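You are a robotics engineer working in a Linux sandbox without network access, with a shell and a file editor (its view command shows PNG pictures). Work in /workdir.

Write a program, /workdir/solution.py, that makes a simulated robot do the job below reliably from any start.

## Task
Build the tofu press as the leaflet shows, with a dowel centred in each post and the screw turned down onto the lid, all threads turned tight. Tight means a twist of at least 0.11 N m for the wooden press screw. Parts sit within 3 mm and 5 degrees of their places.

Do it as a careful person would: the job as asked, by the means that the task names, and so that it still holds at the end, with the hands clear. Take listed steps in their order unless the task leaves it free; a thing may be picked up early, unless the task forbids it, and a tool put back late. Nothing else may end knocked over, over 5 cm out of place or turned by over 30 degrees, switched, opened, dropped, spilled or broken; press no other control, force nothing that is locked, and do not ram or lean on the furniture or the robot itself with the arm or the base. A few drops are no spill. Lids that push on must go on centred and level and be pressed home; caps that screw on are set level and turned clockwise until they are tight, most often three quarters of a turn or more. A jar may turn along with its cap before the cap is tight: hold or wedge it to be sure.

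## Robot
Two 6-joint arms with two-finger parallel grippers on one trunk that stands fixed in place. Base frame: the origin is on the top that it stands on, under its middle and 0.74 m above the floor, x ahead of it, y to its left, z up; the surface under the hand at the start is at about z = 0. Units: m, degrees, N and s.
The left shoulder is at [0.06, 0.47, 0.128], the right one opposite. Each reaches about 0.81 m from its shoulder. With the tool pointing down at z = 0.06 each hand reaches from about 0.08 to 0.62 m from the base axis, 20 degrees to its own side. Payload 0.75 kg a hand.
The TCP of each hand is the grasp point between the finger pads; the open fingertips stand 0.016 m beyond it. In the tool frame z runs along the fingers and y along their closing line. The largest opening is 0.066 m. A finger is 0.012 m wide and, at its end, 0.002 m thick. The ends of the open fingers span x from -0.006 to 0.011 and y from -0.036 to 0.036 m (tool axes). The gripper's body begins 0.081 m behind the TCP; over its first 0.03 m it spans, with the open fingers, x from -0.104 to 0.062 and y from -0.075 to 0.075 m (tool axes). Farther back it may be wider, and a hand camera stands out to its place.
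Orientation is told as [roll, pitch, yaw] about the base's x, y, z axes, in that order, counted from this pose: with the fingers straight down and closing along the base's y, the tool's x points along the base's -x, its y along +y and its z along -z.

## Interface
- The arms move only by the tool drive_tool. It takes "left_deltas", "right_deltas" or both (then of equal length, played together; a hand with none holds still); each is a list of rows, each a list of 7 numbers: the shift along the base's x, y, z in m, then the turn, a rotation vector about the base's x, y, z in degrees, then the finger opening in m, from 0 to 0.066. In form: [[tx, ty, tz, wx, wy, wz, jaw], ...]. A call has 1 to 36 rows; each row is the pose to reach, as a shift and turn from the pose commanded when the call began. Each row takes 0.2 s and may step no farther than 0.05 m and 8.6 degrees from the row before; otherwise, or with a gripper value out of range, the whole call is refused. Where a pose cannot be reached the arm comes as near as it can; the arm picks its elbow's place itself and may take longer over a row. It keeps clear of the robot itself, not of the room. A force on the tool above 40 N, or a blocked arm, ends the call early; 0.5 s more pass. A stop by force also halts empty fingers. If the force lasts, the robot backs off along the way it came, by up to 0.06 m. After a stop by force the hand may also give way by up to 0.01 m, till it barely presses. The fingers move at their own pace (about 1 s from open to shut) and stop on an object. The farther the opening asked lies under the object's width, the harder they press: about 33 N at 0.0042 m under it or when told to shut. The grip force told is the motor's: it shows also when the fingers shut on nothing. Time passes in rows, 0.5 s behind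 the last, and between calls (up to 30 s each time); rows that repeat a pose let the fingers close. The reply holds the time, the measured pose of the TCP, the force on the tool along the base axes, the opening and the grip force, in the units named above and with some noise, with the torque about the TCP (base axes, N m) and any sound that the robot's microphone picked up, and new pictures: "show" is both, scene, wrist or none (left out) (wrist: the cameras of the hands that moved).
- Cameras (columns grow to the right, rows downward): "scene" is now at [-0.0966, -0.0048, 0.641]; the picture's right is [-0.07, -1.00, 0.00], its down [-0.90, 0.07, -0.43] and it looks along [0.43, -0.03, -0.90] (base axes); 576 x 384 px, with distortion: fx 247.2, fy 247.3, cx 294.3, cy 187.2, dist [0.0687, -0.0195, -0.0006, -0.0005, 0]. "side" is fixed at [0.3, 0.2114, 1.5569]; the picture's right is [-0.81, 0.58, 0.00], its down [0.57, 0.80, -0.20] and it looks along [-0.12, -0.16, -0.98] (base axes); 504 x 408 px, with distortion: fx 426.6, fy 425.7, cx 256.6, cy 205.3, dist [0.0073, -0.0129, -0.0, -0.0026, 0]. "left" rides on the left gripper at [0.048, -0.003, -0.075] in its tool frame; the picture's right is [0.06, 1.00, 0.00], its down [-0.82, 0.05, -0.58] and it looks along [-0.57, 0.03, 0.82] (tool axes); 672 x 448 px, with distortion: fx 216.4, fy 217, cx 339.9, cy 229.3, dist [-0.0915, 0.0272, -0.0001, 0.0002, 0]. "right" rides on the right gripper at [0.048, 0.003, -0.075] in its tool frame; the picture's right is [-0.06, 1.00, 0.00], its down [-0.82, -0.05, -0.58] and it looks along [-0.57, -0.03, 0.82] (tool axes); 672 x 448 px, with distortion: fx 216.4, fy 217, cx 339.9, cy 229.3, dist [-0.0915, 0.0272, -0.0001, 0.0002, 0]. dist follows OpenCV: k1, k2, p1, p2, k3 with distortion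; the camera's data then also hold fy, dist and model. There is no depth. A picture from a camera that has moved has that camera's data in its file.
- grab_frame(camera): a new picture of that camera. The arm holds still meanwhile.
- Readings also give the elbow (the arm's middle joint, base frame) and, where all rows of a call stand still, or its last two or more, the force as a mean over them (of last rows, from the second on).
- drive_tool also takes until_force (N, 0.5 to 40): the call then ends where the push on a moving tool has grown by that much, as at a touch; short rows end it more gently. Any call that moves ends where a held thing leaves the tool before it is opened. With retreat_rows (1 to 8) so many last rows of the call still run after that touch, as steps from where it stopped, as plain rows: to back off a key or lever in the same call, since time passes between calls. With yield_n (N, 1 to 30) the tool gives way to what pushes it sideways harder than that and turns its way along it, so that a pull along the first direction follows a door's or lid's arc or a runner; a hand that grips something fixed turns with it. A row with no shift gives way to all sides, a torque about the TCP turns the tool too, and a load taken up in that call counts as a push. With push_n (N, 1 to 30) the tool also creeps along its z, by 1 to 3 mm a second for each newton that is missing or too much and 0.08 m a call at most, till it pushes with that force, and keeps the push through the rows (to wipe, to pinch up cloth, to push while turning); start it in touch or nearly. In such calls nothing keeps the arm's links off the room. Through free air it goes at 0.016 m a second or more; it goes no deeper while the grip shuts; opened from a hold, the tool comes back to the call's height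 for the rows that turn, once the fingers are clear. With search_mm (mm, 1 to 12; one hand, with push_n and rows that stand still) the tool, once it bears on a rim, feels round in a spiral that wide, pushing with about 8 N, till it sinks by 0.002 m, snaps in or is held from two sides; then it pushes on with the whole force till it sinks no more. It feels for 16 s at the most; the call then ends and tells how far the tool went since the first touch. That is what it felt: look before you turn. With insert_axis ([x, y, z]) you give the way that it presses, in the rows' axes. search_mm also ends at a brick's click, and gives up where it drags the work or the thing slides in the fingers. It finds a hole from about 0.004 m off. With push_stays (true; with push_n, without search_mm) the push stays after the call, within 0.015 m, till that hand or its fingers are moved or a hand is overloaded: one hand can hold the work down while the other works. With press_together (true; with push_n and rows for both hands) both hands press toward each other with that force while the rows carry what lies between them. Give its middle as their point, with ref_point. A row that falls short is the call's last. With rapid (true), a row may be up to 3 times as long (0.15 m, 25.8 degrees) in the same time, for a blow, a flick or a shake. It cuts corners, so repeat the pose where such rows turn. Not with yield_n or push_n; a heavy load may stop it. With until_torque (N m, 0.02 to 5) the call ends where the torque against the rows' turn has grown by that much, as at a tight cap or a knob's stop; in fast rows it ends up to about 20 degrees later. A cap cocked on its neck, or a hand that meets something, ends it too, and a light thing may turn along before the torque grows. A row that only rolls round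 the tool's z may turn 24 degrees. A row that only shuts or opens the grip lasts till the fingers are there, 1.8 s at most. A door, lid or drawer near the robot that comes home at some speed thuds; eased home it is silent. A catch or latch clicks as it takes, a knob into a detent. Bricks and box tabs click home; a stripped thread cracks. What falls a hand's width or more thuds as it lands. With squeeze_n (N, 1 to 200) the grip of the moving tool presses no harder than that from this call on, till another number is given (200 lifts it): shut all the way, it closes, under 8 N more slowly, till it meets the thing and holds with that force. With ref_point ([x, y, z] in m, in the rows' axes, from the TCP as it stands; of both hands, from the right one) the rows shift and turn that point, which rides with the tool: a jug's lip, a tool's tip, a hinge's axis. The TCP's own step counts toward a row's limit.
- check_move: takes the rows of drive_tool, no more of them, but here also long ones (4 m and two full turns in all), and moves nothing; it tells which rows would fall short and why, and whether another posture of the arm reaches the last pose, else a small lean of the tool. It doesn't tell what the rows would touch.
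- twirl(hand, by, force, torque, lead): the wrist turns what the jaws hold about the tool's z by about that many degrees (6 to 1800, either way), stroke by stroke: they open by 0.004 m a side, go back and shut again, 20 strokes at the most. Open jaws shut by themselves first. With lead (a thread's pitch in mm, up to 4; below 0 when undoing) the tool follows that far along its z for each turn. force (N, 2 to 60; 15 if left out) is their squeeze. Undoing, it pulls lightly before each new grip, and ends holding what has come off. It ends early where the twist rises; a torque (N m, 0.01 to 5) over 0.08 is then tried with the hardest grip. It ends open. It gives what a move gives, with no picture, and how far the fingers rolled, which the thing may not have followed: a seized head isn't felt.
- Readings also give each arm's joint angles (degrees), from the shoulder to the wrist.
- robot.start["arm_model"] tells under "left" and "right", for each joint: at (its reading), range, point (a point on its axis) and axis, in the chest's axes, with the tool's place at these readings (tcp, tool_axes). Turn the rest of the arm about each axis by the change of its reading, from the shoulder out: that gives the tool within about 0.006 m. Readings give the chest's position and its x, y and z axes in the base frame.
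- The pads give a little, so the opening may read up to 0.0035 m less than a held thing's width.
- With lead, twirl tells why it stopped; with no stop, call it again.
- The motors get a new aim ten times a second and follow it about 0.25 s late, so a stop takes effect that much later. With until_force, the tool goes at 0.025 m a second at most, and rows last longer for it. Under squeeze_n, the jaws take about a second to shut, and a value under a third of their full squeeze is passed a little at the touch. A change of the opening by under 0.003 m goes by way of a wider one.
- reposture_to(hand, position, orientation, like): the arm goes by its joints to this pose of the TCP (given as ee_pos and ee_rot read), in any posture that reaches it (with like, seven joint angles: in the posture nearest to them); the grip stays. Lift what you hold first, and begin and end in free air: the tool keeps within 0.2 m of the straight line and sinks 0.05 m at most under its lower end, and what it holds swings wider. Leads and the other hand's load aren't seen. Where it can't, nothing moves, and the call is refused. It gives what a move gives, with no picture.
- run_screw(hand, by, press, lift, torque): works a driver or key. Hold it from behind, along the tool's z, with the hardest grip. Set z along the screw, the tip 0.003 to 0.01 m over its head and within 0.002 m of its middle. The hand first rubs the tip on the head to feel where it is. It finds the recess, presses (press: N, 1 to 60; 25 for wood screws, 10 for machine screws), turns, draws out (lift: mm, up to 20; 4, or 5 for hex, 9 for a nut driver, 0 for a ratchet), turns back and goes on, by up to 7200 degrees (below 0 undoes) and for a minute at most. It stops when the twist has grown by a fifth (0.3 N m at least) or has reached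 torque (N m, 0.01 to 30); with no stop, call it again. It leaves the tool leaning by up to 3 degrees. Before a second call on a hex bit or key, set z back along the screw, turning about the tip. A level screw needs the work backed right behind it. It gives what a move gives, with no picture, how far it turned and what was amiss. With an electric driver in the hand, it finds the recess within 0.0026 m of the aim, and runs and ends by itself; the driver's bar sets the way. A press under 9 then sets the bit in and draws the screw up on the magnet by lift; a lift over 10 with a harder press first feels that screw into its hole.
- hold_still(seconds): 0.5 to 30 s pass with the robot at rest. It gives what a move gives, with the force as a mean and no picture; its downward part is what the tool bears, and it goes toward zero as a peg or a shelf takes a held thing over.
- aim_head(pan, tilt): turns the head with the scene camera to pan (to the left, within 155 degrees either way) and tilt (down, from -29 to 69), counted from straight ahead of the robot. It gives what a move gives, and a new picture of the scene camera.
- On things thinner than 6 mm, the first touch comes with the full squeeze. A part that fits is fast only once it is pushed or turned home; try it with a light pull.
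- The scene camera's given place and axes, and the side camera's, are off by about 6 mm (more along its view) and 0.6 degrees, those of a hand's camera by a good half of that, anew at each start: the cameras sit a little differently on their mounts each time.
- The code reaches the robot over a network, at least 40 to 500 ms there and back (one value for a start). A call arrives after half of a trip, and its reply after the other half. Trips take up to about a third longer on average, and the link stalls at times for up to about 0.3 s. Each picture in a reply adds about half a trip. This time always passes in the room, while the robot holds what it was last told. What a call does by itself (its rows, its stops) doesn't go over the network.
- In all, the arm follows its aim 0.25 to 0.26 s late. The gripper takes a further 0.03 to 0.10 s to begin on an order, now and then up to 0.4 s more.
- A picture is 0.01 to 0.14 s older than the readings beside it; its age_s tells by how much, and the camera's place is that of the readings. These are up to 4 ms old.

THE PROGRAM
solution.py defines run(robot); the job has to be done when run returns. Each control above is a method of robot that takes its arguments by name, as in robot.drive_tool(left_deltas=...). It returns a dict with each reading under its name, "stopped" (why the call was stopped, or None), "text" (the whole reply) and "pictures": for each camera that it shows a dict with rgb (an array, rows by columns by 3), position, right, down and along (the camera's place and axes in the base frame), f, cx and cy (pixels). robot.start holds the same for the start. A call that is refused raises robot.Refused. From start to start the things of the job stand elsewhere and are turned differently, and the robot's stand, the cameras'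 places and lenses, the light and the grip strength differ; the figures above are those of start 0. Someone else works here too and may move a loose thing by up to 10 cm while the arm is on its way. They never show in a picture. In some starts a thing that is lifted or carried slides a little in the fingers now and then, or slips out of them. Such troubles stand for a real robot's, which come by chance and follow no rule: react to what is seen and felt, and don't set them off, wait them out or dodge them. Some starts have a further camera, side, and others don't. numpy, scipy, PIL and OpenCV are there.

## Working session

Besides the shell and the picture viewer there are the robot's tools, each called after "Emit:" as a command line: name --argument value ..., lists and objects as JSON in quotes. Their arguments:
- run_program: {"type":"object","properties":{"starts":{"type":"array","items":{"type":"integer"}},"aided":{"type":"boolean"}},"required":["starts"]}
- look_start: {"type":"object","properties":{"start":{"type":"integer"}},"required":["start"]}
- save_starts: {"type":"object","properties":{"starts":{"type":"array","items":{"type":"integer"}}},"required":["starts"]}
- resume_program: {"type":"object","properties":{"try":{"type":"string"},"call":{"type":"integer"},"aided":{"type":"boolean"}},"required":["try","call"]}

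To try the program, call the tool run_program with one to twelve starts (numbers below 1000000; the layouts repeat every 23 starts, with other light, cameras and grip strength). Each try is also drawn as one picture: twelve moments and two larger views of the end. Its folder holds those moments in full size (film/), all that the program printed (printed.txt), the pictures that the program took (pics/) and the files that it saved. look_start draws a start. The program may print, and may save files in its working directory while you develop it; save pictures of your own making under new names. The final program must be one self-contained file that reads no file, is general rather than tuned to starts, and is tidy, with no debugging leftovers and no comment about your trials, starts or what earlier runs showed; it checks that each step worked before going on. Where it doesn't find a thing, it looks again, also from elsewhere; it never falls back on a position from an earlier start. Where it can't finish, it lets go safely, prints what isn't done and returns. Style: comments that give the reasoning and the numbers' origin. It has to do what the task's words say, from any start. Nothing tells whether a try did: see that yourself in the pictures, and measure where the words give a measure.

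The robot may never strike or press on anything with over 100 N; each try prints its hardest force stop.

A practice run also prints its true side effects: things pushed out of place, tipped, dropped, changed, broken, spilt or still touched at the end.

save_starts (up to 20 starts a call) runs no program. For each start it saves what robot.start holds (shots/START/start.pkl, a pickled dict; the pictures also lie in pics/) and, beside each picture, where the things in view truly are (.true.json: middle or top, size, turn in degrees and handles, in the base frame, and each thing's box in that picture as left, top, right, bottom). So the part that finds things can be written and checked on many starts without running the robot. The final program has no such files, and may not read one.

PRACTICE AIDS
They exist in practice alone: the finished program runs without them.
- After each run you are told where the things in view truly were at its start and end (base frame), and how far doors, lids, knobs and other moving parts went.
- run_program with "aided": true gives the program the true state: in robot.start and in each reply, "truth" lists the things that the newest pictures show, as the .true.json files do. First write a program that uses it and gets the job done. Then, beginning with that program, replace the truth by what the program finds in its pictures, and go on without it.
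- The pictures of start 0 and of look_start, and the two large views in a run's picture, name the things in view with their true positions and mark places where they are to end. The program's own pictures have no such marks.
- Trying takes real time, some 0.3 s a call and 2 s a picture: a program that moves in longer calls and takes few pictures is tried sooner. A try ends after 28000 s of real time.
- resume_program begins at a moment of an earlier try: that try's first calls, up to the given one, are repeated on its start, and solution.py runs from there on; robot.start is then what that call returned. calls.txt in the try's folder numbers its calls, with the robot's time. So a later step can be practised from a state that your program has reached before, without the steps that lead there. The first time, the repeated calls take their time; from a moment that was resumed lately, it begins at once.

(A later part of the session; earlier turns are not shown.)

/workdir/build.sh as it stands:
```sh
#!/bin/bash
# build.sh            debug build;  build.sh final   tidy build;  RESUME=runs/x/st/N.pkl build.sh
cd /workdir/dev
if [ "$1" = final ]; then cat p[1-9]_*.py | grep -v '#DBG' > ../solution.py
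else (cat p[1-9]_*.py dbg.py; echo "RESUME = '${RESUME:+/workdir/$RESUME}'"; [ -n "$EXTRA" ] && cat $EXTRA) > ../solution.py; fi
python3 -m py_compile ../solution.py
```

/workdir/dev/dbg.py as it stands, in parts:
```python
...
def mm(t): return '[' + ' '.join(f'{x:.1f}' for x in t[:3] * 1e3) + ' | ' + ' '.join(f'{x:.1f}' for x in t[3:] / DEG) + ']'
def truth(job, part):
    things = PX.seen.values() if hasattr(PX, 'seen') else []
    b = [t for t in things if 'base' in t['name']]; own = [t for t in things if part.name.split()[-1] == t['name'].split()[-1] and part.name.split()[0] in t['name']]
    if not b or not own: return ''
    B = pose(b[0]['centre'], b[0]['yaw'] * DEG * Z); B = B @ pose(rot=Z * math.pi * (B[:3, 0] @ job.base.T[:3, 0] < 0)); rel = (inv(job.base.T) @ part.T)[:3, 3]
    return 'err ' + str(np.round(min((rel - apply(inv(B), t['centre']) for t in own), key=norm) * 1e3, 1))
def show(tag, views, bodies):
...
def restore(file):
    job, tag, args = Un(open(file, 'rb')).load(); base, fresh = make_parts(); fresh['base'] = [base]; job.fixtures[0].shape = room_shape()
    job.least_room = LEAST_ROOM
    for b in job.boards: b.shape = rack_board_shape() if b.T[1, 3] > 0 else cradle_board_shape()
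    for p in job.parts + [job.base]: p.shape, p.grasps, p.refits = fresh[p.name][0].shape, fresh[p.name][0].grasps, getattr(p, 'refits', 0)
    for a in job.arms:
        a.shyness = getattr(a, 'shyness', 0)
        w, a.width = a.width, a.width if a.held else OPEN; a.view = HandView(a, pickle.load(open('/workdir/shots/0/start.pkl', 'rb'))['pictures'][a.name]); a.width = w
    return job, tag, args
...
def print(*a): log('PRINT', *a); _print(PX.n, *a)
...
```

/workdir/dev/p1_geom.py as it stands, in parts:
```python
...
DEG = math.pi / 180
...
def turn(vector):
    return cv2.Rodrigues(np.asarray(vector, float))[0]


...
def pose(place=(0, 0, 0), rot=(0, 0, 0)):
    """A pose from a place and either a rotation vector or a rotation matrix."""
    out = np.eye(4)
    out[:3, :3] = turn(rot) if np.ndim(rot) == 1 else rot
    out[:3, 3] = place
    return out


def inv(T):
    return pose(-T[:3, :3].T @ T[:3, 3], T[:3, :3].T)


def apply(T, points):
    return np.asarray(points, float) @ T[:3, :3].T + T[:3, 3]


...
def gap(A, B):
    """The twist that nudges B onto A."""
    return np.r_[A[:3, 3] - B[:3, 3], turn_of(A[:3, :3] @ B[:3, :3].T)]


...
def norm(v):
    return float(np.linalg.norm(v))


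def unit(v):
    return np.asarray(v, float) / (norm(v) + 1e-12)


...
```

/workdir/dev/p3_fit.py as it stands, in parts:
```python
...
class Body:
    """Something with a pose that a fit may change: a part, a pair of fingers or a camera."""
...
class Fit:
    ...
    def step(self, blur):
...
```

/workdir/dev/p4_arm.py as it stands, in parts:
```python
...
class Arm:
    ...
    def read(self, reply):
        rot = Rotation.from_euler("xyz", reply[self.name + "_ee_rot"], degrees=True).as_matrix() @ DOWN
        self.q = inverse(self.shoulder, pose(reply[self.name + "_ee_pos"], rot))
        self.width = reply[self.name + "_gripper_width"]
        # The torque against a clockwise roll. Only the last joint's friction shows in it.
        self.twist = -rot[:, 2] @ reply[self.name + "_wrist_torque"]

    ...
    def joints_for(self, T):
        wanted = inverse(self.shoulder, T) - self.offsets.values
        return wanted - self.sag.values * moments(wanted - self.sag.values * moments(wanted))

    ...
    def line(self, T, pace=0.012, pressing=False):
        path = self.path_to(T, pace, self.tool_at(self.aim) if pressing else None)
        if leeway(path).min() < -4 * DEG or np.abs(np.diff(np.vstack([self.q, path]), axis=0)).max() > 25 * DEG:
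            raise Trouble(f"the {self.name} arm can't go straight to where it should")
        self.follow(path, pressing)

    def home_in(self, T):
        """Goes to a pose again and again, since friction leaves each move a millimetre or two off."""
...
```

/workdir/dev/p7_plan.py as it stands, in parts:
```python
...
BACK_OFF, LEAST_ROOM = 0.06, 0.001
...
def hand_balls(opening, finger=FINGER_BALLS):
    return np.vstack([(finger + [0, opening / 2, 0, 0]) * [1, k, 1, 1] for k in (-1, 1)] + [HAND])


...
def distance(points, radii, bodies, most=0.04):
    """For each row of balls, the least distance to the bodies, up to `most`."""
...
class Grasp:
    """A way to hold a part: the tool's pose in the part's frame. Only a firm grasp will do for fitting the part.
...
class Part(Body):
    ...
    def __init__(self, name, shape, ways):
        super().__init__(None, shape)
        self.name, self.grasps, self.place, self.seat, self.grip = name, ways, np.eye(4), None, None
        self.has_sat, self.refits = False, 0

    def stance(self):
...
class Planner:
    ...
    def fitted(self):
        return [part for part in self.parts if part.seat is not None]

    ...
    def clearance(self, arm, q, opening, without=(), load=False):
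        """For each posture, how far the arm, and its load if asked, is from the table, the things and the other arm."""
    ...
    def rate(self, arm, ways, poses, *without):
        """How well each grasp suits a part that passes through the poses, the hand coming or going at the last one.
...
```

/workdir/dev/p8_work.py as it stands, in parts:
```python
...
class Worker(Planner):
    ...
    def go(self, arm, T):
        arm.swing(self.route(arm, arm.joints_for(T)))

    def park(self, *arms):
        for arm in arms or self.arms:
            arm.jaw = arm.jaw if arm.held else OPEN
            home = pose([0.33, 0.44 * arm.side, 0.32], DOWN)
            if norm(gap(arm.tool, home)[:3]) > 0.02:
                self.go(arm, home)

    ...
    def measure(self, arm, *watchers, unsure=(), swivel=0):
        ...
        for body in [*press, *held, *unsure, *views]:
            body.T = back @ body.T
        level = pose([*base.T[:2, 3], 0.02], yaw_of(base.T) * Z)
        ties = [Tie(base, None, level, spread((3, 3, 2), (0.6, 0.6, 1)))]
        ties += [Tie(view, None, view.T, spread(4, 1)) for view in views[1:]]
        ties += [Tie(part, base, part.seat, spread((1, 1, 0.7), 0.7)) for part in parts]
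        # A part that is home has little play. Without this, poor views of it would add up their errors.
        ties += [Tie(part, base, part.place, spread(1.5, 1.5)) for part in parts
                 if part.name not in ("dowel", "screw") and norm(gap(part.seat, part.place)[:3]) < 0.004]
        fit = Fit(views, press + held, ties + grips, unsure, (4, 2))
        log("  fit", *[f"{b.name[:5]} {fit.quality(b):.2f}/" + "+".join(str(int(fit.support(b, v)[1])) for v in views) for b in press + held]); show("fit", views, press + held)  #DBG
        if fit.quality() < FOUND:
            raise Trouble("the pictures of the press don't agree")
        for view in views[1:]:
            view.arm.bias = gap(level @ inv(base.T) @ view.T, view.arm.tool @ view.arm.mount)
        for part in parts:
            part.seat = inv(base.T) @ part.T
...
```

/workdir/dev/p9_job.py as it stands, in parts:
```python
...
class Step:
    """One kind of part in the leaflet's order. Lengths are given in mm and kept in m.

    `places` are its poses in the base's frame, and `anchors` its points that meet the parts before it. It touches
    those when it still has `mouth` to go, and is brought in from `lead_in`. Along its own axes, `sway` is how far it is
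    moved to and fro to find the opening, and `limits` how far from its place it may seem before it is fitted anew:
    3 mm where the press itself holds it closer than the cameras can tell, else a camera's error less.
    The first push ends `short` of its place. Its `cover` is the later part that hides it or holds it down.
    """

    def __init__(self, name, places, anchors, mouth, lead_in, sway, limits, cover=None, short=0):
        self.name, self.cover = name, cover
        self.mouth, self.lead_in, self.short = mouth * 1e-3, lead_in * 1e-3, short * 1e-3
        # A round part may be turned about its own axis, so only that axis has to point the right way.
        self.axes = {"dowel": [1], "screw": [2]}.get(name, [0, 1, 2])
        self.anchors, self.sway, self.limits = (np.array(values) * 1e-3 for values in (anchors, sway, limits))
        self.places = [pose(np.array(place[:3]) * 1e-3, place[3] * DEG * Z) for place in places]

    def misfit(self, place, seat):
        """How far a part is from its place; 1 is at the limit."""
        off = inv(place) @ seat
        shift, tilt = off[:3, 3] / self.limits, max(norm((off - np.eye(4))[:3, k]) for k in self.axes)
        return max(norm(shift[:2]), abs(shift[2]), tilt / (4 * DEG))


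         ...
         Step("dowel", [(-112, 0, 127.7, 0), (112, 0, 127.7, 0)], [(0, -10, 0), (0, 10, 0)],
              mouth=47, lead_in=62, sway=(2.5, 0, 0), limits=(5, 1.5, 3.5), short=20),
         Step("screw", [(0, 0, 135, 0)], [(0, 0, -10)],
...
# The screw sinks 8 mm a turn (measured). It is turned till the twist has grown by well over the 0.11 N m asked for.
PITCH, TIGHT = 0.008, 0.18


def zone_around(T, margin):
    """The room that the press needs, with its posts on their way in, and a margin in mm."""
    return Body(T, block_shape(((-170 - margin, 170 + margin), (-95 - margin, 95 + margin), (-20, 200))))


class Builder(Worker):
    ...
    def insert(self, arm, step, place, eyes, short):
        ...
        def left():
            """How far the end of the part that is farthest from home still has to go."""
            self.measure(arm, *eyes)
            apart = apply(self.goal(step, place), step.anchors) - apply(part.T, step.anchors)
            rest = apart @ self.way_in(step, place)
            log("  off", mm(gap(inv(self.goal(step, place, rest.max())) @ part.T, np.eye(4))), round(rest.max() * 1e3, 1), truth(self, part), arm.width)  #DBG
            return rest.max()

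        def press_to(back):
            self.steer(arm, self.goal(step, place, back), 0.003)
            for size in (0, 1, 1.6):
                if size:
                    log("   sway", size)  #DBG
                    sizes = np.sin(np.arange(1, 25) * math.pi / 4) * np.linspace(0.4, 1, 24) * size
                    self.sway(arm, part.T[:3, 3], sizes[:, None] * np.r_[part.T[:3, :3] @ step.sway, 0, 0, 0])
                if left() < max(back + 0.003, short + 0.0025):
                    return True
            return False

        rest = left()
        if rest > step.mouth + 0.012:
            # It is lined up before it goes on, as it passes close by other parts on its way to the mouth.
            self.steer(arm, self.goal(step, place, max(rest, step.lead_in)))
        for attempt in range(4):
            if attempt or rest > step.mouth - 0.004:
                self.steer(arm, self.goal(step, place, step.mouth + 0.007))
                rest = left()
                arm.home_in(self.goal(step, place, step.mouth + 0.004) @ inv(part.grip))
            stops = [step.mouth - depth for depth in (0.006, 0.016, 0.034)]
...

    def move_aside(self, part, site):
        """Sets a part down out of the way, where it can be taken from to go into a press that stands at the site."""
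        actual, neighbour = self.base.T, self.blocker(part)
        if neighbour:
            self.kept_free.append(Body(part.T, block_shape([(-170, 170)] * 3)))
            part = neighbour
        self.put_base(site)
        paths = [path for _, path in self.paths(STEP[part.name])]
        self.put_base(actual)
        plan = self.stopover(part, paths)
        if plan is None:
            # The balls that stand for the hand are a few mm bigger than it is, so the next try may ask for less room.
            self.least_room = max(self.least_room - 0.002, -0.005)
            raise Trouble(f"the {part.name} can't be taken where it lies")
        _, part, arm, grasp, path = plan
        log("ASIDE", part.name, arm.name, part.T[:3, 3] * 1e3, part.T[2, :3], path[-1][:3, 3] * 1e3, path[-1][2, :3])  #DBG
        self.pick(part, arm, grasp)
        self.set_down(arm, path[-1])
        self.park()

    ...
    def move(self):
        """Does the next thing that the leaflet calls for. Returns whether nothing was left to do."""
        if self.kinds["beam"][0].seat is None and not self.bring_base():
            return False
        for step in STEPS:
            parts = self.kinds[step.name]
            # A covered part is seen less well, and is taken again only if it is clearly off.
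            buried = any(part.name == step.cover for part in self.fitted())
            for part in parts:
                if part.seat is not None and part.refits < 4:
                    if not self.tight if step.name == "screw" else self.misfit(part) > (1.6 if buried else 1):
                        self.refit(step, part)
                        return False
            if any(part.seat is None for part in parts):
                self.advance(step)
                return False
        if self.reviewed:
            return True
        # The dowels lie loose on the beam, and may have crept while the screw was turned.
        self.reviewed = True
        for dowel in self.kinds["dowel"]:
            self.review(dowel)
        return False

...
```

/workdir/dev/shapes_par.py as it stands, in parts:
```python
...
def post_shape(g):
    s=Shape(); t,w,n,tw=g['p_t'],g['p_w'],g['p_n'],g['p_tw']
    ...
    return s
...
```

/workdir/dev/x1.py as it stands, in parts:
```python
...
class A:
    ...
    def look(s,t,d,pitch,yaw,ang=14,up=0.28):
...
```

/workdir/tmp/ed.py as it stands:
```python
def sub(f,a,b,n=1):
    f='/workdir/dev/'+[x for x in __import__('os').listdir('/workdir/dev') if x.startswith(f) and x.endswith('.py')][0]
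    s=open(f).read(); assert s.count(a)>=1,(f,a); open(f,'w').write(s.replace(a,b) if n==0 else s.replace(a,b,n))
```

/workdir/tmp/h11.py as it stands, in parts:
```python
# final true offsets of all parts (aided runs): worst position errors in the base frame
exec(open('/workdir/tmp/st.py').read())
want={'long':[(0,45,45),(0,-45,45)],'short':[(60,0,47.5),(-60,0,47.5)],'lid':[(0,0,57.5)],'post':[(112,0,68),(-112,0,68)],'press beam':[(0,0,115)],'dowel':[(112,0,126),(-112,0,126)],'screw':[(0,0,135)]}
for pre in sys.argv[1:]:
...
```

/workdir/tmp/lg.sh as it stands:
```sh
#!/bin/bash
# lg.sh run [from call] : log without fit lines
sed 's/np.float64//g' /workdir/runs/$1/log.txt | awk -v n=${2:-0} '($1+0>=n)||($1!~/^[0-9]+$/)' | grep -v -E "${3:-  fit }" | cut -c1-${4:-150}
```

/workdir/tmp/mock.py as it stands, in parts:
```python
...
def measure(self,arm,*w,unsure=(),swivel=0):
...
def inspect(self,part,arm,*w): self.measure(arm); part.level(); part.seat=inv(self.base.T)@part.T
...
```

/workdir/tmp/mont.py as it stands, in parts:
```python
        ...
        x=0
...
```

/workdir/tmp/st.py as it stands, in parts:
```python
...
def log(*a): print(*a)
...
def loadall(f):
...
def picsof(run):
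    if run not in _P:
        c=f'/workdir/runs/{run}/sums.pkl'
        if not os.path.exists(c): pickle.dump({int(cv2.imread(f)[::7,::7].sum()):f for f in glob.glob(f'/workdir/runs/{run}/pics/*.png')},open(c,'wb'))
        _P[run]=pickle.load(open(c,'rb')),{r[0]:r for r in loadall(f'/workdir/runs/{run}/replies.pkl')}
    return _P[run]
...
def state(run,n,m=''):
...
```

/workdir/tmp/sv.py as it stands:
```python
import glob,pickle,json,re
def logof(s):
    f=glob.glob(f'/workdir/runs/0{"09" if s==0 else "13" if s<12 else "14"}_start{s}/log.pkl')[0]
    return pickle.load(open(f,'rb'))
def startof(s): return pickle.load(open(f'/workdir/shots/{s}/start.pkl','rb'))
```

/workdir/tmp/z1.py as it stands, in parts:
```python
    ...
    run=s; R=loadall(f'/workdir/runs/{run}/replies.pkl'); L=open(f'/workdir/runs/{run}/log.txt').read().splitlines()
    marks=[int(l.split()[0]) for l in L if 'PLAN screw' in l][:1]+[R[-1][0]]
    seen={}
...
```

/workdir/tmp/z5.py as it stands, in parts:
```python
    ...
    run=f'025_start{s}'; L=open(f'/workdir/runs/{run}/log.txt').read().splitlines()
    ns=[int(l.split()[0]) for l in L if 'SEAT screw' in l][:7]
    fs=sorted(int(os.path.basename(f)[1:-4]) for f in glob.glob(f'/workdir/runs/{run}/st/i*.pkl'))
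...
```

```bash
cd /workdir/tmp && cat > h12.py <<'EOF'
exec(open('/workdir/tmp/st.py').read())
import re
for run in sys.argv[1:]:
    d='/workdir/runs/'+run; R=loadall(d+'/replies.pkl'); L=open(d+'/log.txt').read().replace('np.float64','').splitlines()
    n0=max(int(l.split()[0]) for l in L if 'PLAN screw' in l); print(run); notes={}
    for l in L:
        if '   beam [' in l: notes[int(l.split()[0])]=l.split('beam')[1].split('err')[0]
        if 'SEAT screw' in l: notes[int(l.split()[0])]='free'
    for n,name,kw,o in R:
        if n<n0 or not (n in notes or n>R[-1][0]-5): continue
        tr=(o.get('truth') or [])+(R[n-2][3].get('truth') or []); b=[t for t in tr if 'base' in t['name']]
        if not b: continue
        B=pose(b[0]['centre'],b[0]['yaw']*DEG*Z)
        if B[0,0]<0: B=B@pose(rot=Z*math.pi)
        f=lambda k:sorted({tuple(np.round(apply(inv(B),t['centre'])*1e3,1).tolist()) for t in tr if k in t['name']})
        print(' ',n,'base',b[0]['centre'][:2],b[0]['yaw'],'beam',*f('press beam'),'posts',*[p[:2] for p in f('post')],'tilt',[t['tilt'] for t in tr if 'post' in t['name']][:2],'screw z',[p[2] for p in f('screw')],notes.get(n,''))
EOF
timeout 100 python3 h12.py 032_start120 032_start121 2>&1 | tail -60 | cut -c1-170
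```

```text
032_start120
  840 base [0.257, -0.012] -5.0 beam (-0.1, 1.0, 115.0) posts (-111.5, 1.3) (112.4, -0.2) tilt [0, 0] screw z [160.0] free
  845 base [0.257, -0.012] -5.0 beam (-0.1, 1.0, 115.0) posts (-111.5, 1.3) (112.4, -0.2) tilt [0, 0] screw z [160.0, 161.0]  [-1.1   0.08] 
  858 base [0.257, -0.012] -5.0 beam (0.9, 1.1, 115.0) posts (-111.5, 1.3) (113.4, -0.1) tilt [0, 0] screw z [154.0] free
  860 base [0.257, -0.012] -5.0 beam (0.9, 1.1, 115.0) posts (-111.5, 1.3) (113.4, -0.1) tilt [0, 0] screw z [154.0]  [-0.03 -0.17] 
  872 base [0.257, -0.012] -5.0 beam (1.0, 0.1, 115.0) posts (-111.5, 1.3) (113.5, -1.1) tilt [0, 0] screw z [147.0] free
  877 base [0.257, -0.012] -5.0 beam (0.9, 1.1, 115.0) (1.0, 0.1, 115.0) posts (-111.5, 1.3) (113.5, -1.1) tilt [0, 0] screw z [147.0, 147.0]  [-0.22 -0.32] 
  890 base [0.256, -0.012] -7.0 beam (-1.0, -0.1, 115.0) posts (-114.0, 1.1) (112.0, -1.4) tilt [0, 0] screw z [141.0] free
  895 base [0.256, -0.012] -7.0 beam (-1.0, -0.1, 115.0) posts (-114.0, 1.1) (112.0, -1.4) tilt [0, 0] screw z [141.0]  [-0.7  -0.26] 
  938 base [0.256, -0.012] -7.0 beam (-2.1, 0.7, 116.0) posts (-115.2, 3.0) (111.0, -1.5) tilt [1, 1] screw z [136.0]  [-1.65 -0.61] 
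  944 base [0.256, -0.012] -7.0 beam (-1.1, 0.9, 116.0) posts (-114.2, 3.1) (112.0, -1.4) tilt [1, 0] screw z [135.0]  [-0.78 -0.7 ] 
  948 base [0.256, -0.012] -7.0 beam (-0.2, 2.0, 116.0) posts (-114.1, 2.1) (111.9, -0.4) tilt [1, 0] screw z [135.0]  [-0.22  0.09] 
  953 base [0.256, -0.012] -7.0 beam (-2.1, 0.7, 115.0) posts (-115.1, 2.0) (110.9, -0.5) tilt [0, 0] screw z [135.0] free
  957 base [0.256, -0.012] -7.0 beam (-2.1, 0.7, 115.0) posts (-115.1, 2.0) (110.9, -0.5) tilt [0, 0] screw z [135.0] 
  958 base [0.256, -0.012] -7.0 beam (-2.1, 0.7, 115.0) posts (-115.1, 2.0) (110.9, -0.5) tilt [0, 0] screw z [135.0] 
  959 base [0.256, -0.012] -7.0 beam (-2.1, 0.7, 115.0) posts (-115.1, 2.0) (110.9, -0.5) tilt [0, 0] screw z [135.0] 
  960 base [0.256, -0.012] -7.0 beam (-2.1, 0.7, 115.0) posts (-115.1, 2.0) (110.9, -0.5) tilt [0, 0] screw z [135.0] 
  961 base [0.256, -0.012] -7.0 beam (-2.1, 0.7, 115.0) posts (-115.1, 2.0) (110.9, -0.5) tilt [0, 0] screw z [135.0] 
032_start121
  675 base [0.256, -0.005] 176.0 beam (0.9, 1.1, 115.0) posts (-112.3, 0.2) (113.2, 0.9) tilt [0, 0] screw z [160.0] free
  678 base [0.256, -0.005] 176.0 beam (0.0, 0.0, 115.0) (0.9, 1.1, 115.0) posts (-112.3, 0.2) (113.2, 0.9) tilt [0, 0] screw z [161.0, 160.0]  [ 0.41 -0.24] 
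  690 base [0.256, -0.005] 176.0 beam (0.0, 0.0, 115.0) posts (-112.3, 0.2) (112.2, 0.8) tilt [0, 0] screw z [154.0] free
  694 base [0.256, -0.005] 176.0 beam (-0.1, 1.0, 115.0) (0.0, 0.0, 115.0) posts (-112.3, 0.2) (112.2, 0.8) tilt [0, 0] screw z [154.0, 154.0]  [-0.17 -0.41] 
  706 base [0.256, -0.005] 176.0 beam (-0.1, 1.0, 115.0) posts (-112.3, 0.2) (112.2, 0.8) tilt [0, 0] screw z [147.0] free
  711 base [0.256, -0.005] 176.0 beam (-0.1, 1.0, 115.0) (0.0, 0.0, 115.0) posts (-112.3, 0.2) (112.2, 0.8) tilt [0, 0] screw z [147.0, 147.0]  [ 0.13 -0.24] 
  723 base [0.256, -0.005] 176.0 beam (0.0, 0.0, 115.0) posts (-112.3, 0.2) (111.3, -0.2) tilt [0, 0] screw z [140.0] free
  728 base [0.256, -0.005] 176.0 beam (-0.1, 1.0, 115.0) (0.0, 0.0, 115.0) posts (-112.3, 0.2) (111.2, 0.8) (111.3, -0.2) tilt [0, 0] screw z [141.0, 140.0]  [ 0.13 -0.9 
  774 base [0.256, -0.005] 176.0 beam (-2.0, -0.1, 116.0) posts (-114.4, 1.0) (111.4, -1.2) tilt [1, 1] screw z [136.0]  [-0.79 -1.26] 
  778 base [0.256, -0.005] 176.0 beam (-1.1, 0.9, 116.0) posts (-114.4, 1.0) (111.3, -0.2) tilt [0, 1] screw z [135.0]  [-0.67 -0.31] 
  783 base [0.256, -0.005] 176.0 beam (-2.0, -0.1, 115.0) posts (-114.3, 0.0) (111.3, -0.2) tilt [0, 0] screw z [135.0] free
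  874 base [0.256, -0.005] 176.0 beam (-2.0, -0.1, 115.0) posts (-113.2, -0.9) (111.2, 0.8) tilt [0, 0] screw z [135.0] 
  875 base [0.256, -0.005] 176.0 beam (-2.0, -0.1, 115.0) posts (-113.2, -0.9) (111.2, 0.8) tilt [0, 0] screw z [135.0] 
  876 base [0.256, -0.005] 176.0 beam (-2.0, -0.1, 115.0) posts (-113.2, -0.9) (111.2, 0.8) tilt [0, 0] screw z [135.0] 
  877 base [0.256, -0.005] 176.0 beam (-2.0, -0.1, 115.0) posts (-113.2, -0.9) (111.2, 0.8) tilt [0, 0] screw z [135.0] 
  878 base [0.256, -0.005] 176.0 beam (-2.0, -0.1, 115.0) posts (-113.2, -0.9) (111.2, 0.8) tilt [0, 0] screw z [135.0] 
```

```bash
cd /workdir/tmp && rm -rf ../dev_bak_033 && cp -r ../dev ../dev_bak_033 && cat > e9.py <<'EOF'
from ed import sub
sub('p9_', '''    The first push ends `short` of its place. Its `cover` is the later part that hides it or holds it down.
    """

    def __init__(self, name, places, anchors, mouth, lead_in, sway, limits, cover=None, short=0):
        self.name, self.cover = name, cover
        self.mouth, self.lead_in, self.short = mouth * 1e-3, lead_in * 1e-3, short * 1e-3
''','''    The first push ends `short` of its place, or up to `slack` before that. Its `cover` is the later part that hides it
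    or holds it down.
    """

    def __init__(self, name, places, anchors, mouth, lead_in, sway, limits, cover=None, short=0, slack=0):
        self.name, self.cover = name, cover
        self.mouth, self.lead_in, self.short, self.slack = np.array([mouth, lead_in, short, slack]) * 1e-3
''')
sub('p9_', '''limits=(5, 1.5, 3.5), short=20),''','''limits=(5, 1.5, 3.5), short=20, slack=5),''')
sub('p9_', '''                if left() < max(back + 0.003, short + 0.0025):
''','''                if left() < max(back + 0.003, short + step.slack * bool(short) + 0.0025):
''')
sub('p9_', '''                rest = left()
                arm.home_in(''','''                # One try goes by the pictures from where the part stuck, in case those from here mislead.
                rest = step.mouth + 0.007 if attempt == 2 else left()
                arm.home_in(''')
sub('p8_', '''norm(gap(part.seat, part.place)[:3]) < 0.004]''','''norm(gap(part.seat, part.place)[:3]) < 0.008]''')
sub('p9_', '''PITCH, TIGHT = 0.008, 0.18
''','''PITCH, TIGHT = 0.008, 0.18
# Ways to lay the shut fingers' tips, 10 mm wide, against a post's outer face, 13 mm above the base. They come aslant
# from either side, with the camera towards the press, and lean away from the face so that only the tips touch it.
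POKES = [Grasp(np.array([0.0176, 0, -0.035]), unit(np.cross(X, way)), way, 0.001, 0, False, 0)
         for lean in (20, 30, 40) for tilt in (-55, -45, -35, -25, 25, 35, 45, 55)
         for way in [turn(tilt * DEG * X) @ turn(lean * DEG * Y) @ -Z]]
''')
sub('p9_', '''    def move_aside(self, part, site):
''','''    def push_home(self, post):
        """Pushes a post's foot back into its notch with the fingertips, as the beam leaves no room to take hold of it.

        Aiming 4 mm too far presses with about 4 N, which moves the post but not the whole press.
        """
        def place(out):
            return self.base.T @ pose(post.place[:3, 3], math.pi * Z * (post.place[0, 3] < 0)) @ pose(out * X)

        ratings = [self.rate(arm, POKES, [place(-0.004), place(0.012)], post) for arm in self.arms]
        hand, way = np.unravel_index(np.argmax(ratings), np.shape(ratings))
        arm, poke, back = self.arms[hand], POKES[way], pose(-BACK_OFF * Z)
        post.pushes += 1
        log("POKE", arm.name, way, round(np.max(ratings), 2), post.seat[:3, 3] * 1e3, truth(self, post))  #DBG
        if np.max(ratings) > -np.inf:
            arm.jaw = poke.opening
            self.go(arm, place(0.012) @ poke.T @ back)
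            self.measure(arm)
            arm.line(place(0.012) @ poke.T, 0.008)
            self.measure(arm)
            arm.line(place(-0.004) @ poke.T, 0.002)
            log("  poked", (inv(place(0)) @ arm.tool @ inv(poke.T))[:3, 3] * 1e3); show("poke", [arm.look()], [self.base] + self.fitted())  #DBG
            arm.line(place(0.012) @ poke.T, 0.006)
            arm.line(place(0.012) @ poke.T @ back, 0.008)
            self.inspect(post, arm)
            self.park(arm)

    def move_aside(self, part, site):
''')
sub('p9_', '''        if self.reviewed:
            return True
''','''        # Turning the screw rocks the beam, which walks the posts outward by up to 3 mm.
        for post in self.kinds["post"]:
            if post.pushes < (3 if abs(post.seat[0, 3]) - abs(post.place[0, 3]) > 0.0013 else 1):
                self.push_home(post)
                return False
        if self.reviewed:
            return True
''')
sub('p7_', '''        self.has_sat, self.refits = False, 0
''','''        self.has_sat, self.refits, self.pushes = False, 0, 0
''')
EOF
python3 e9.py && sed -i "s/p.shape, p.grasps, p.refits = fresh\[p.name\]\[0\].shape, fresh\[p.name\]\[0\].grasps, getattr(p, 'refits', 0)/p.shape, p.grasps, p.refits, p.pushes = fresh[p.name][0].shape, fresh[p.name][0].grasps, getattr(p, 'refits', 0), getattr(p, 'pushes', 0)/" ../dev/dbg.py && cd .. && ./build.sh && cat tmp/mock.py
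```

```text
"""mock.py layout[:seed] ...  ideal robot, vision stubbed; seed>0 injects drops"""
exec(open('/workdir/tmp/x1.py').read().split("if __name__")[0].replace('Planner(Fake(startof(s)))','Builder(Mock(startof(s)))'))
import traceback, builtins
V=int(os.environ.get('V',0)); OUT=[]
def log(*a):
    if V>1 or V and str(a[0])[0].isupper(): builtins.print(*a)
    if a[0] in('PLAN','ASIDE','REFIT'): OUT.append({'PLAN':'','ASIDE':'via-','REFIT':'re-'}[a[0]]+a[1][:2]+str(a[2])[0].upper()+(f'{a[3]:.1f}' if a[0]=='PLAN' else ''))
    if a[0]=='DRAGGED': OUT.append('drag')
def print(*a):
    OUT.append('<'+' '.join(map(str,a))+'>')
    if V: builtins.print(*a)
def mark(*a): pass
show=overdo=mark
def mm(t): return ''
truth=screw_truth=lambda *a:''
class Mock:
    class Refused(Exception): pass
    def __init__(s,start): s.start=start; s.t=0; s.q={}; s.cmd={}; s.w={'left':OPEN,'right':OPEN}; s.lost={}; s.drop=0; s.hits=set()
    def reply(s,stopped=None):
        o={'stopped':stopped,'text':''}
        for a in s.J.arms:
            T=forward(a.shoulder,s.q[a.name])[0]; o[a.name+'_ee_pos']=T[:3,3]; o[a.name+'_ee_rot']=Rotation.from_matrix(T[:3,:3]@DOWN).as_euler('xyz',degrees=True); o[a.name+'_gripper_width']=s.w[a.name]
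            tw=0.05
            if a.held and a.held.name=='screw': tw+=max(0,0.154-(a.tool_at(s.q[a.name])@a.held.grip)[2,3])*300*(norm((a.held.T-s.J.base.T)[:2,3])<0.02)
            o[a.name+'_wrist_torque']=-tw*T[:3,2]
        return o
    def reposture_to(s,hand,position,orientation):
        a=s.J.arms[hand=='right']; s.cmd[hand]=forward(a.shoulder,s.q[hand])[0]; return s.reply()
    def hold_still(s,seconds): s.t+=seconds; return s.reply()
    def drive_tool(s,until_torque=None,**k):
        (h,rows),=k.items(); h=h[:-7]; a=s.J.arms[h=='right']; rows=np.array(rows); T0=last=s.cmd[h]; qs=[]; assert 1<=len(rows)<=36 and 0<=rows[0,6]<=0.066
        for r in rows:
            T=nudged(T0,r[:6]*[1,1,1,DEG,DEG,DEG]); g=gap(T,last); assert norm(g[:3])<=0.05 and norm(g[3:])<=8.6*DEG,g; last=T
            c=inverse(a.shoulder,T); c=c+a.DROOP*moments(c); b=0.85*(a.LAG+[0,0.045*DEG,0,0,0,0]*np.abs(moments(c))); s.q[h]=np.clip(s.q[h],c-b,c+b); qs.append(s.q[h])
        s.cmd[h]=T; s.t+=0.2*len(rows)+0.8
        s.w[h]=rows[-1,6] or (a.grasp.width-0.001 if a.held or s.w[h]>0.001 else 0)
        near=[p for p in s.J.parts+[s.J.base] if s.J.tried in p.grasps and p.T is not None and norm((p.T-a.tool)[:3,3])<0.2]
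        if s.J.tried in s.J.base.grasps: near=[s.J.base]+s.J.fitted()
        c=s.J.clearance(a,np.array(qs),s.w[h],near).min()
        f=off_foot(a,np.array(qs),s.w[h]).min()
        if f<0.012: s.foot=min(getattr(s,'foot',1),f)
        if c<-0.001: s.hits.add(f'{h[0]}:{OUT[-1] if OUT else ""}:{c*1e3:.0f}')
        p=a.held
        if p and p is not s.J.base and not p.has_sat and p.place is None and s.rng.random()<s.drop:
            T=a.tool_at(s.q[h])@p.grip; tips=[t for t in p.shape.stances if p.name=='screw' or round(norm(t)/DEG)%90==0]; R=turn(tips[s.rng.integers(len(tips))])
            if p.name=='screw' and 1<norm(turn_of(R))<2: R=turn(80*DEG*X)
            keep,s.J.kept_free=s.J.kept_free,[]; s.lost[p]=min(itertools.islice(s.J.free_spots(p,R),150),key=lambda S:norm((S-T)[:2,3])); s.J.kept_free=keep
            s.w[h]=0; OUT.append(f'DROP-{p.name[:2]}{np.round(R[2]).astype(int).tolist()}'); s.cmd[h]=forward(a.shoulder,s.q[h])[0]; return s.reply('left the tool')
        return s.reply()
def survey(self):
    self.park(); self.robot.t+=100; self.surveys+=1
    for p,T in self.robot.lost.items(): p.T=T; p.level()
    self.robot.lost={}
def measure(self,arm,*w,unsure=(),swivel=0):
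    if arm.held: self.check_hold(arm)
    for p in self.fitted(): p.T=self.base.T@p.seat
Worker.survey=survey; Worker.measure=measure; Worker.spot=lambda s,a,p:None; Worker.see_grip=lambda s,a:s.check_hold(a)
def inspect(self,part,arm,*w): self.measure(arm); part.level(); part.seat=inv(self.base.T)@part.T
Worker.inspect=inspect
if not os.environ.get('WATCH'): Worker.watch=lambda *a:[]
import signal
def _to(*a): raise RuntimeError("TIMEOUT")
signal.signal(signal.SIGALRM,_to)
def mockrun(s,seed=0):
    signal.alarm(int(os.environ.get("TO",90)))
    global J
    OUT.clear(); t=time.time(); J=world(s); R=J.robot; R.J=J; R.rng=np.random.default_rng([s,seed]); R.drop=0.05*(seed>0); J.chance=np.random.default_rng(seed)
    for a in J.arms: R.q[a.name]=a.q; a.view=HandView(a,R.start['pictures'][a.name])
    try: J.build()
    except Exception: OUT.append("TIMEOUT" if "TIMEOUT" in traceback.format_exc() else traceback.format_exc()[-700:])
    builtins.print(f'{s}:{seed}',' '.join(OUT).replace('<The press is built and its screw is tight.>','OK').replace('<trouble: the left hand stopped: left the tool>','').replace('<trouble: the right hand stopped: left the tool>','')[:int(os.environ.get('W',420))],sorted(R.hits),'foot %.0f'%(R.foot*1e3) if hasattr(R,'foot') else '',f'{R.t:.0f}s cpu {time.time()-t:.0f}',flush=True)
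if __name__=='__main__':
    for x in sys.argv[1:]: mockrun(*map(int,x.split(':')))
```

```bash
cd /workdir/tmp && cat > h13.py <<'EOF'
exec(open('/workdir/tmp/st.py').read())
post=Body(np.eye(4),post_shape()); own=hand_balls(0.001)
print([round(float(distance(apply(p.T,own[:,:3])[None],own[:,3],[post])[0])*1e3,1) for p in POKES])
for d in sorted(glob.glob('/workdir/runs/03[12]_*')):
    run=d.split('/')[-1]; n=max(int(f[:-4]) for f in os.listdir(d+'/st') if f[0].isdigit()); J,_,_=state(run,n); s=run
    for post in J.kinds['post']:
        place=lambda out: J.base.T @ pose(post.place[:3, 3], math.pi * Z * (post.place[0, 3] < 0)) @ pose(out * X)
        r=np.array([J.rate(arm, POKES, [place(-0.004), place(0.012)], post) for arm in J.arms]); h,w=np.unravel_index(r.argmax(),r.shape)
        q=J.arms[h].joints_for((place(-0.004)@POKES[w].T)[None])
        s+=f' | x={post.T[0,3]:.2f} n={np.isfinite(r).sum(1)} best {h} {w} {r.max():.2f} room {J.clearance(J.arms[h],q,0.001,[post])[0]*1e3:.0f}'
    print(s)
EOF
timeout 200 python3 h13.py 2>&1 | tail -20 | cut -c1-200; ./lg.sh 032_start121 72 'xx' 150 2>&1 | head -32
```

```text
[1.3, 1.3, 1.3, 1.3, 1.3, 1.3, 1.3, 1.3, 1.8, 1.8, 1.8, 1.8, 1.8, 1.8, 1.8, 1.8, 2.3, 2.3, 2.3, 2.3, 2.3, 2.3, 2.3, 2.3]
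031_start108 | x=0.37 n=[3 0] best 0 0 1.40 room 2 | x=0.14 n=[1 2] best 1 9 1.47 room 3
031_start109 | x=0.36 n=[0 0] best 0 0 -inf room 0 | x=0.14 n=[0 1] best 1 0 1.35 room 2
031_start110 | x=0.36 n=[1 0] best 0 0 1.47 room 3 | x=0.14 n=[0 3] best 1 8 1.47 room 3
031_start111 | x=0.37 n=[0 0] best 0 0 -inf room 2 | x=0.14 n=[0 1] best 1 0 1.40 room 3
031_start112 | x=0.13 n=[1 1] best 0 7 1.32 room 2 | x=0.36 n=[4 3] best 0 8 1.65 room 8
031_start113 | x=0.36 n=[2 3] best 1 14 1.51 room 6 | x=0.14 n=[0 1] best 1 0 1.19 room 1
031_start114 | x=0.13 n=[0 1] best 1 0 1.19 room 2 | x=0.35 n=[1 0] best 0 0 1.44 room 3
031_start115 | x=0.36 n=[4 4] best 1 15 1.66 room 8 | x=0.14 n=[0 1] best 1 0 1.21 room 2
032_start116 | x=0.37 n=[4 3] best 1 7 1.44 room 3 | x=0.14 n=[1 1] best 1 0 1.21 room 2
032_start117 | x=0.36 n=[3 4] best 1 15 1.58 room 8 | x=0.14 n=[1 1] best 1 0 1.31 room 2
032_start118 | x=0.14 n=[1 2] best 1 9 1.33 room 2 | x=0.36 n=[4 4] best 1 15 1.63 room 8
032_start119 | x=0.14 n=[1 1] best 1 0 1.38 room 2 | x=0.36 n=[2 3] best 1 15 1.59 room 7
032_start120 | x=0.36 n=[0 1] best 1 7 1.35 room 2 | x=0.14 n=[3 0] best 0 15 1.51 room 4
032_start121 | x=0.37 n=[1 4] best 1 15 1.63 room 8 | x=0.15 n=[1 0] best 0 7 0.93 room 1
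032_start122 | x=0.36 n=[3 5] best 1 15 1.72 room 8 | x=0.13 n=[0 1] best 1 0 1.39 room 3
032_start134 | x=0.37 n=[0 0] best 0 0 -inf room 3 | x=0.14 n=[0 1] best 1 0 1.35 room 2
73 190s   fit own 0.91 1 [-2.3 2.9 -0.2 | -0.2 0.3 -4.2]
73 190s   fit base 0.94/249
73 190s   dragging [-9.7 -12.5 0.0 | 0.0 0.0 -5.9] -6 0.0353
75 193s   fit own 0.92 1 [-1.9 1.0 0.2 | -0.2 0.3 -2.9]
75 193s   fit base 0.94/254
75 193s   dragging [-0.7 -5.5 0.0 | 0.0 0.0 -2.9] -8 0.0365
77 196s   fit own 0.91 1 [-3.1 1.3 -0.3 | -0.1 0.4 -4.5]
77 196s   fit base 0.95/256
77 196s   dragging [-2.5 -7.1 0.0 | 0.0 0.0 -5.0] -13 0.0376
79 198s   fit own 0.93 1 [-1.0 1.0 -0.1 | -0.2 0.4 -2.0]
79 198s   fit base 0.95/263
79 198s   dragging [1.6 -5.5 0.0 | 0.0 0.0 -2.8] -15 0.0385
81 201s   fit own 0.9 2 [-3.1 2.4 0.1 | -0.1 0.4 -5.5]
81 201s   fit base 0.94/247
81 201s   dragging [-5.4 -8.5 0.0 | 0.0 0.0 -5.2] -20 0.0408
83 204s   fit own 0.92 0 [-0.6 0.7 -0.1 | -0.1 0.4 -1.7]
83 204s   fit base 0.94/237
83 204s   dragging [-3.1 -6.9 0.0 | 0.0 0.0 -3.0] -22 0.0415
85 207s   fit own 0.91 1 [-1.5 0.9 0.4 | -0.1 0.5 -2.8]
85 207s   fit base 0.93/258
85 207s   dragging [-7.1 -5.8 0.0 | 0.0 0.0 -2.9] -25 0.0436
87 210s   fit own 0.87 5 [-10.3 -7.5 0.4 | 0.0 0.4 1.2]
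87 210s   fit base 0.94/254
87 210s   dragging [-5.5 -8.6 0.0 | 0.0 0.0 1.5] -24 0.0428
89 213s   fit own 0.9 1 [-1.8 -1.5 0.3 | 0.1 0.4 0.2]
89 213s   fit base 0.91/249
89 213s   dragging [-6.0 -4.6 0.0 | 0.0 0.0 0.0] -23 0.0428
91 216s   fit own 0.85 2 [-5.4 -2.0 0.5 | 0.2 0.4 0.3]
91 216s   fit base 0.89/265
91 216s   dragging [-3.6 -0.1 0.0 | 0.0 0.0 0.6] -23 0.0427
93 219s   fit own 0.35 29 [0.0 0.0 0.0 | 0.0 0.0 0.0]
93 219s PRINT the base is let go early: the press isn't where it was
```

```bash
cd /workdir/tmp && cat > h14.py <<'EOF'
exec(open('/workdir/tmp/st.py').read())
keys=list(itertools.product((10,20,30,40),(-65,-55,-45,-35,35,45,55,65),(-60,-30,0,30,60,180),(-35,-25)))
def mk(lean,tilt,roll,z):
    way=turn(tilt*DEG*X)@turn(lean*DEG*Y)@-Z
    return Grasp(np.array([0.0176,-0.008*np.sign(tilt),z*1e-3]),turn(way*roll*DEG)@unit(np.cross(X,way)),way,0.001,0,False,0)
P=[mk(*k) for k in keys]; own=hand_balls(0.001); pb=Body(np.eye(4),post_shape())
ok=np.array([distance(apply(p.T,own[:,:3])[None],own[:,3],[pb])[0]>-0.001 for p in P])
allr=[]
for d in sorted(glob.glob('/workdir/runs/03[12]_*')):
    run=d.split('/')[-1]; n=max(int(f[:-4]) for f in os.listdir(d+'/st') if f[0].isdigit()); J,_,_=state(run,n); s=run[-3:]
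    for post in sorted(J.kinds['post'],key=lambda p:p.T[0,3]):
        place=lambda out: J.base.T @ pose(post.place[:3, 3], math.pi * Z * (post.place[0, 3] < 0)) @ pose(out * X)
        r=np.array([J.rate(arm, P, [place(-0.004), place(0.012)], post) for arm in J.arms]); r[:,~ok]=-np.inf; h,w=np.unravel_index(r.argmax(),r.shape); allr.append(r.max(0))
        q=J.arms[h].joints_for((place(-0.004)@P[w].T)[None])
        s+=f' | x={post.T[0,3]:.2f} n={np.isfinite(r).sum(1)} best {h} {keys[w]} {r.max():.2f} room {J.clearance(J.arms[h],q,0.001,[post])[0]*1e3:.0f}'
    print(s)
EOF
timeout 400 python3 h14.py 2>&1 | tail -20 | cut -c1-200; ./lg.sh 032_start121 93 'xx' 150 2>&1 | head -6; grep -n "^9[1-6] " ../runs/032_start121/calls.txt | cut -c1-200; ls ../runs/032_start121/ov | grep -E "009"
```

```text
108 | x=0.14 n=[21 49] best 1 (30, -65, 180, -25) 2.00 room 15 | x=0.37 n=[65 50] best 0 (20, -65, -60, -25) 2.00 room 18
109 | x=0.14 n=[25 34] best 1 (20, -55, -60, -25) 1.96 room 18 | x=0.36 n=[22 20] best 0 (20, -55, 60, -25) 1.97 room 14
110 | x=0.14 n=[12 60] best 1 (30, -55, -30, -25) 2.00 room 18 | x=0.36 n=[58 32] best 0 (20, -65, -60, -25) 2.00 room 16
111 | x=0.14 n=[29 29] best 1 (20, -55, -30, -25) 1.93 room 14 | x=0.37 n=[23 35] best 1 (20, 65, -60, -25) 2.00 room 19
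112 | x=0.13 n=[13 52] best 1 (30, -65, 180, -25) 1.98 room 14 | x=0.36 n=[93 74] best 0 (20, -65, -60, -25) 2.00 room 18
113 | x=0.14 n=[31 36] best 1 (20, -55, -60, -25) 1.88 room 15 | x=0.36 n=[60 69] best 0 (20, -65, 30, -25) 2.00 room 18
114 | x=0.13 n=[ 6 39] best 1 (30, -65, 180, -25) 1.96 room 14 | x=0.35 n=[55  9] best 0 (20, -65, -60, -25) 2.00 room 17
115 | x=0.14 n=[35 31] best 1 (20, -55, -30, -25) 1.83 room 14 | x=0.36 n=[70 83] best 0 (20, -65, -60, -25) 2.00 room 16
116 | x=0.14 n=[27 45] best 1 (30, -65, 180, -25) 1.81 room 10 | x=0.37 n=[65 66] best 0 (20, -65, 30, -25) 2.00 room 18
117 | x=0.14 n=[28 36] best 1 (20, -55, -60, -25) 1.89 room 17 | x=0.36 n=[58 76] best 0 (20, -65, 30, -25) 2.00 room 18
118 | x=0.14 n=[20 45] best 1 (20, -55, -60, -25) 1.90 room 17 | x=0.36 n=[80 77] best 0 (20, -65, -60, -25) 2.00 room 16
119 | x=0.14 n=[37 33] best 1 (20, -55, -60, -25) 1.95 room 18 | x=0.36 n=[59 78] best 0 (20, -65, -60, -25) 2.00 room 18
120 | x=0.14 n=[51  9] best 0 (30, 55, 30, -25) 2.00 room 18 | x=0.36 n=[20 51] best 1 (20, 55, 60, -25) 2.00 room 17
121 | x=0.15 n=[40 22] best 0 (30, 55, 30, -25) 1.90 room 19 | x=0.37 n=[45 83] best 1 (20, 55, 60, -25) 2.00 room 17
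122 | x=0.13 n=[27 31] best 1 (20, -55, -30, -25) 1.92 room 15 | x=0.36 n=[65 92] best 0 (20, -65, -60, -25) 2.00 room 18
134 | x=0.14 n=[36 30] best 1 (20, -55, -30, -25) 1.90 room 14 | x=0.37 n=[23 35] best 1 (20, 55, 60, -25) 2.00 room 17
93 219s   fit own 0.35 29 [0.0 0.0 0.0 | 0.0 0.0 0.0]
93 219s PRINT the base is let go early: the press isn't where it was
95 224s PRINT trouble: the left hand stopped: out of reach
95 224s MARK trouble
141 330s survey again 1 0.9 [260.55  -3.97  20.05] -2.5
141 330s again long side 0.85 [1.8 0.2 -2.1 | 0.1 0.1 -0.0]
91:91 215.9 s grab_frame
92:92 218.6 s drive_tool
93:93 219.0 s grab_frame
94:94 221.0 s drive_tool
95:95 223.5 s drive_tool
96:96 226.3 s drive_tool
0091_fit.jpg
0093_lost.jpg
```

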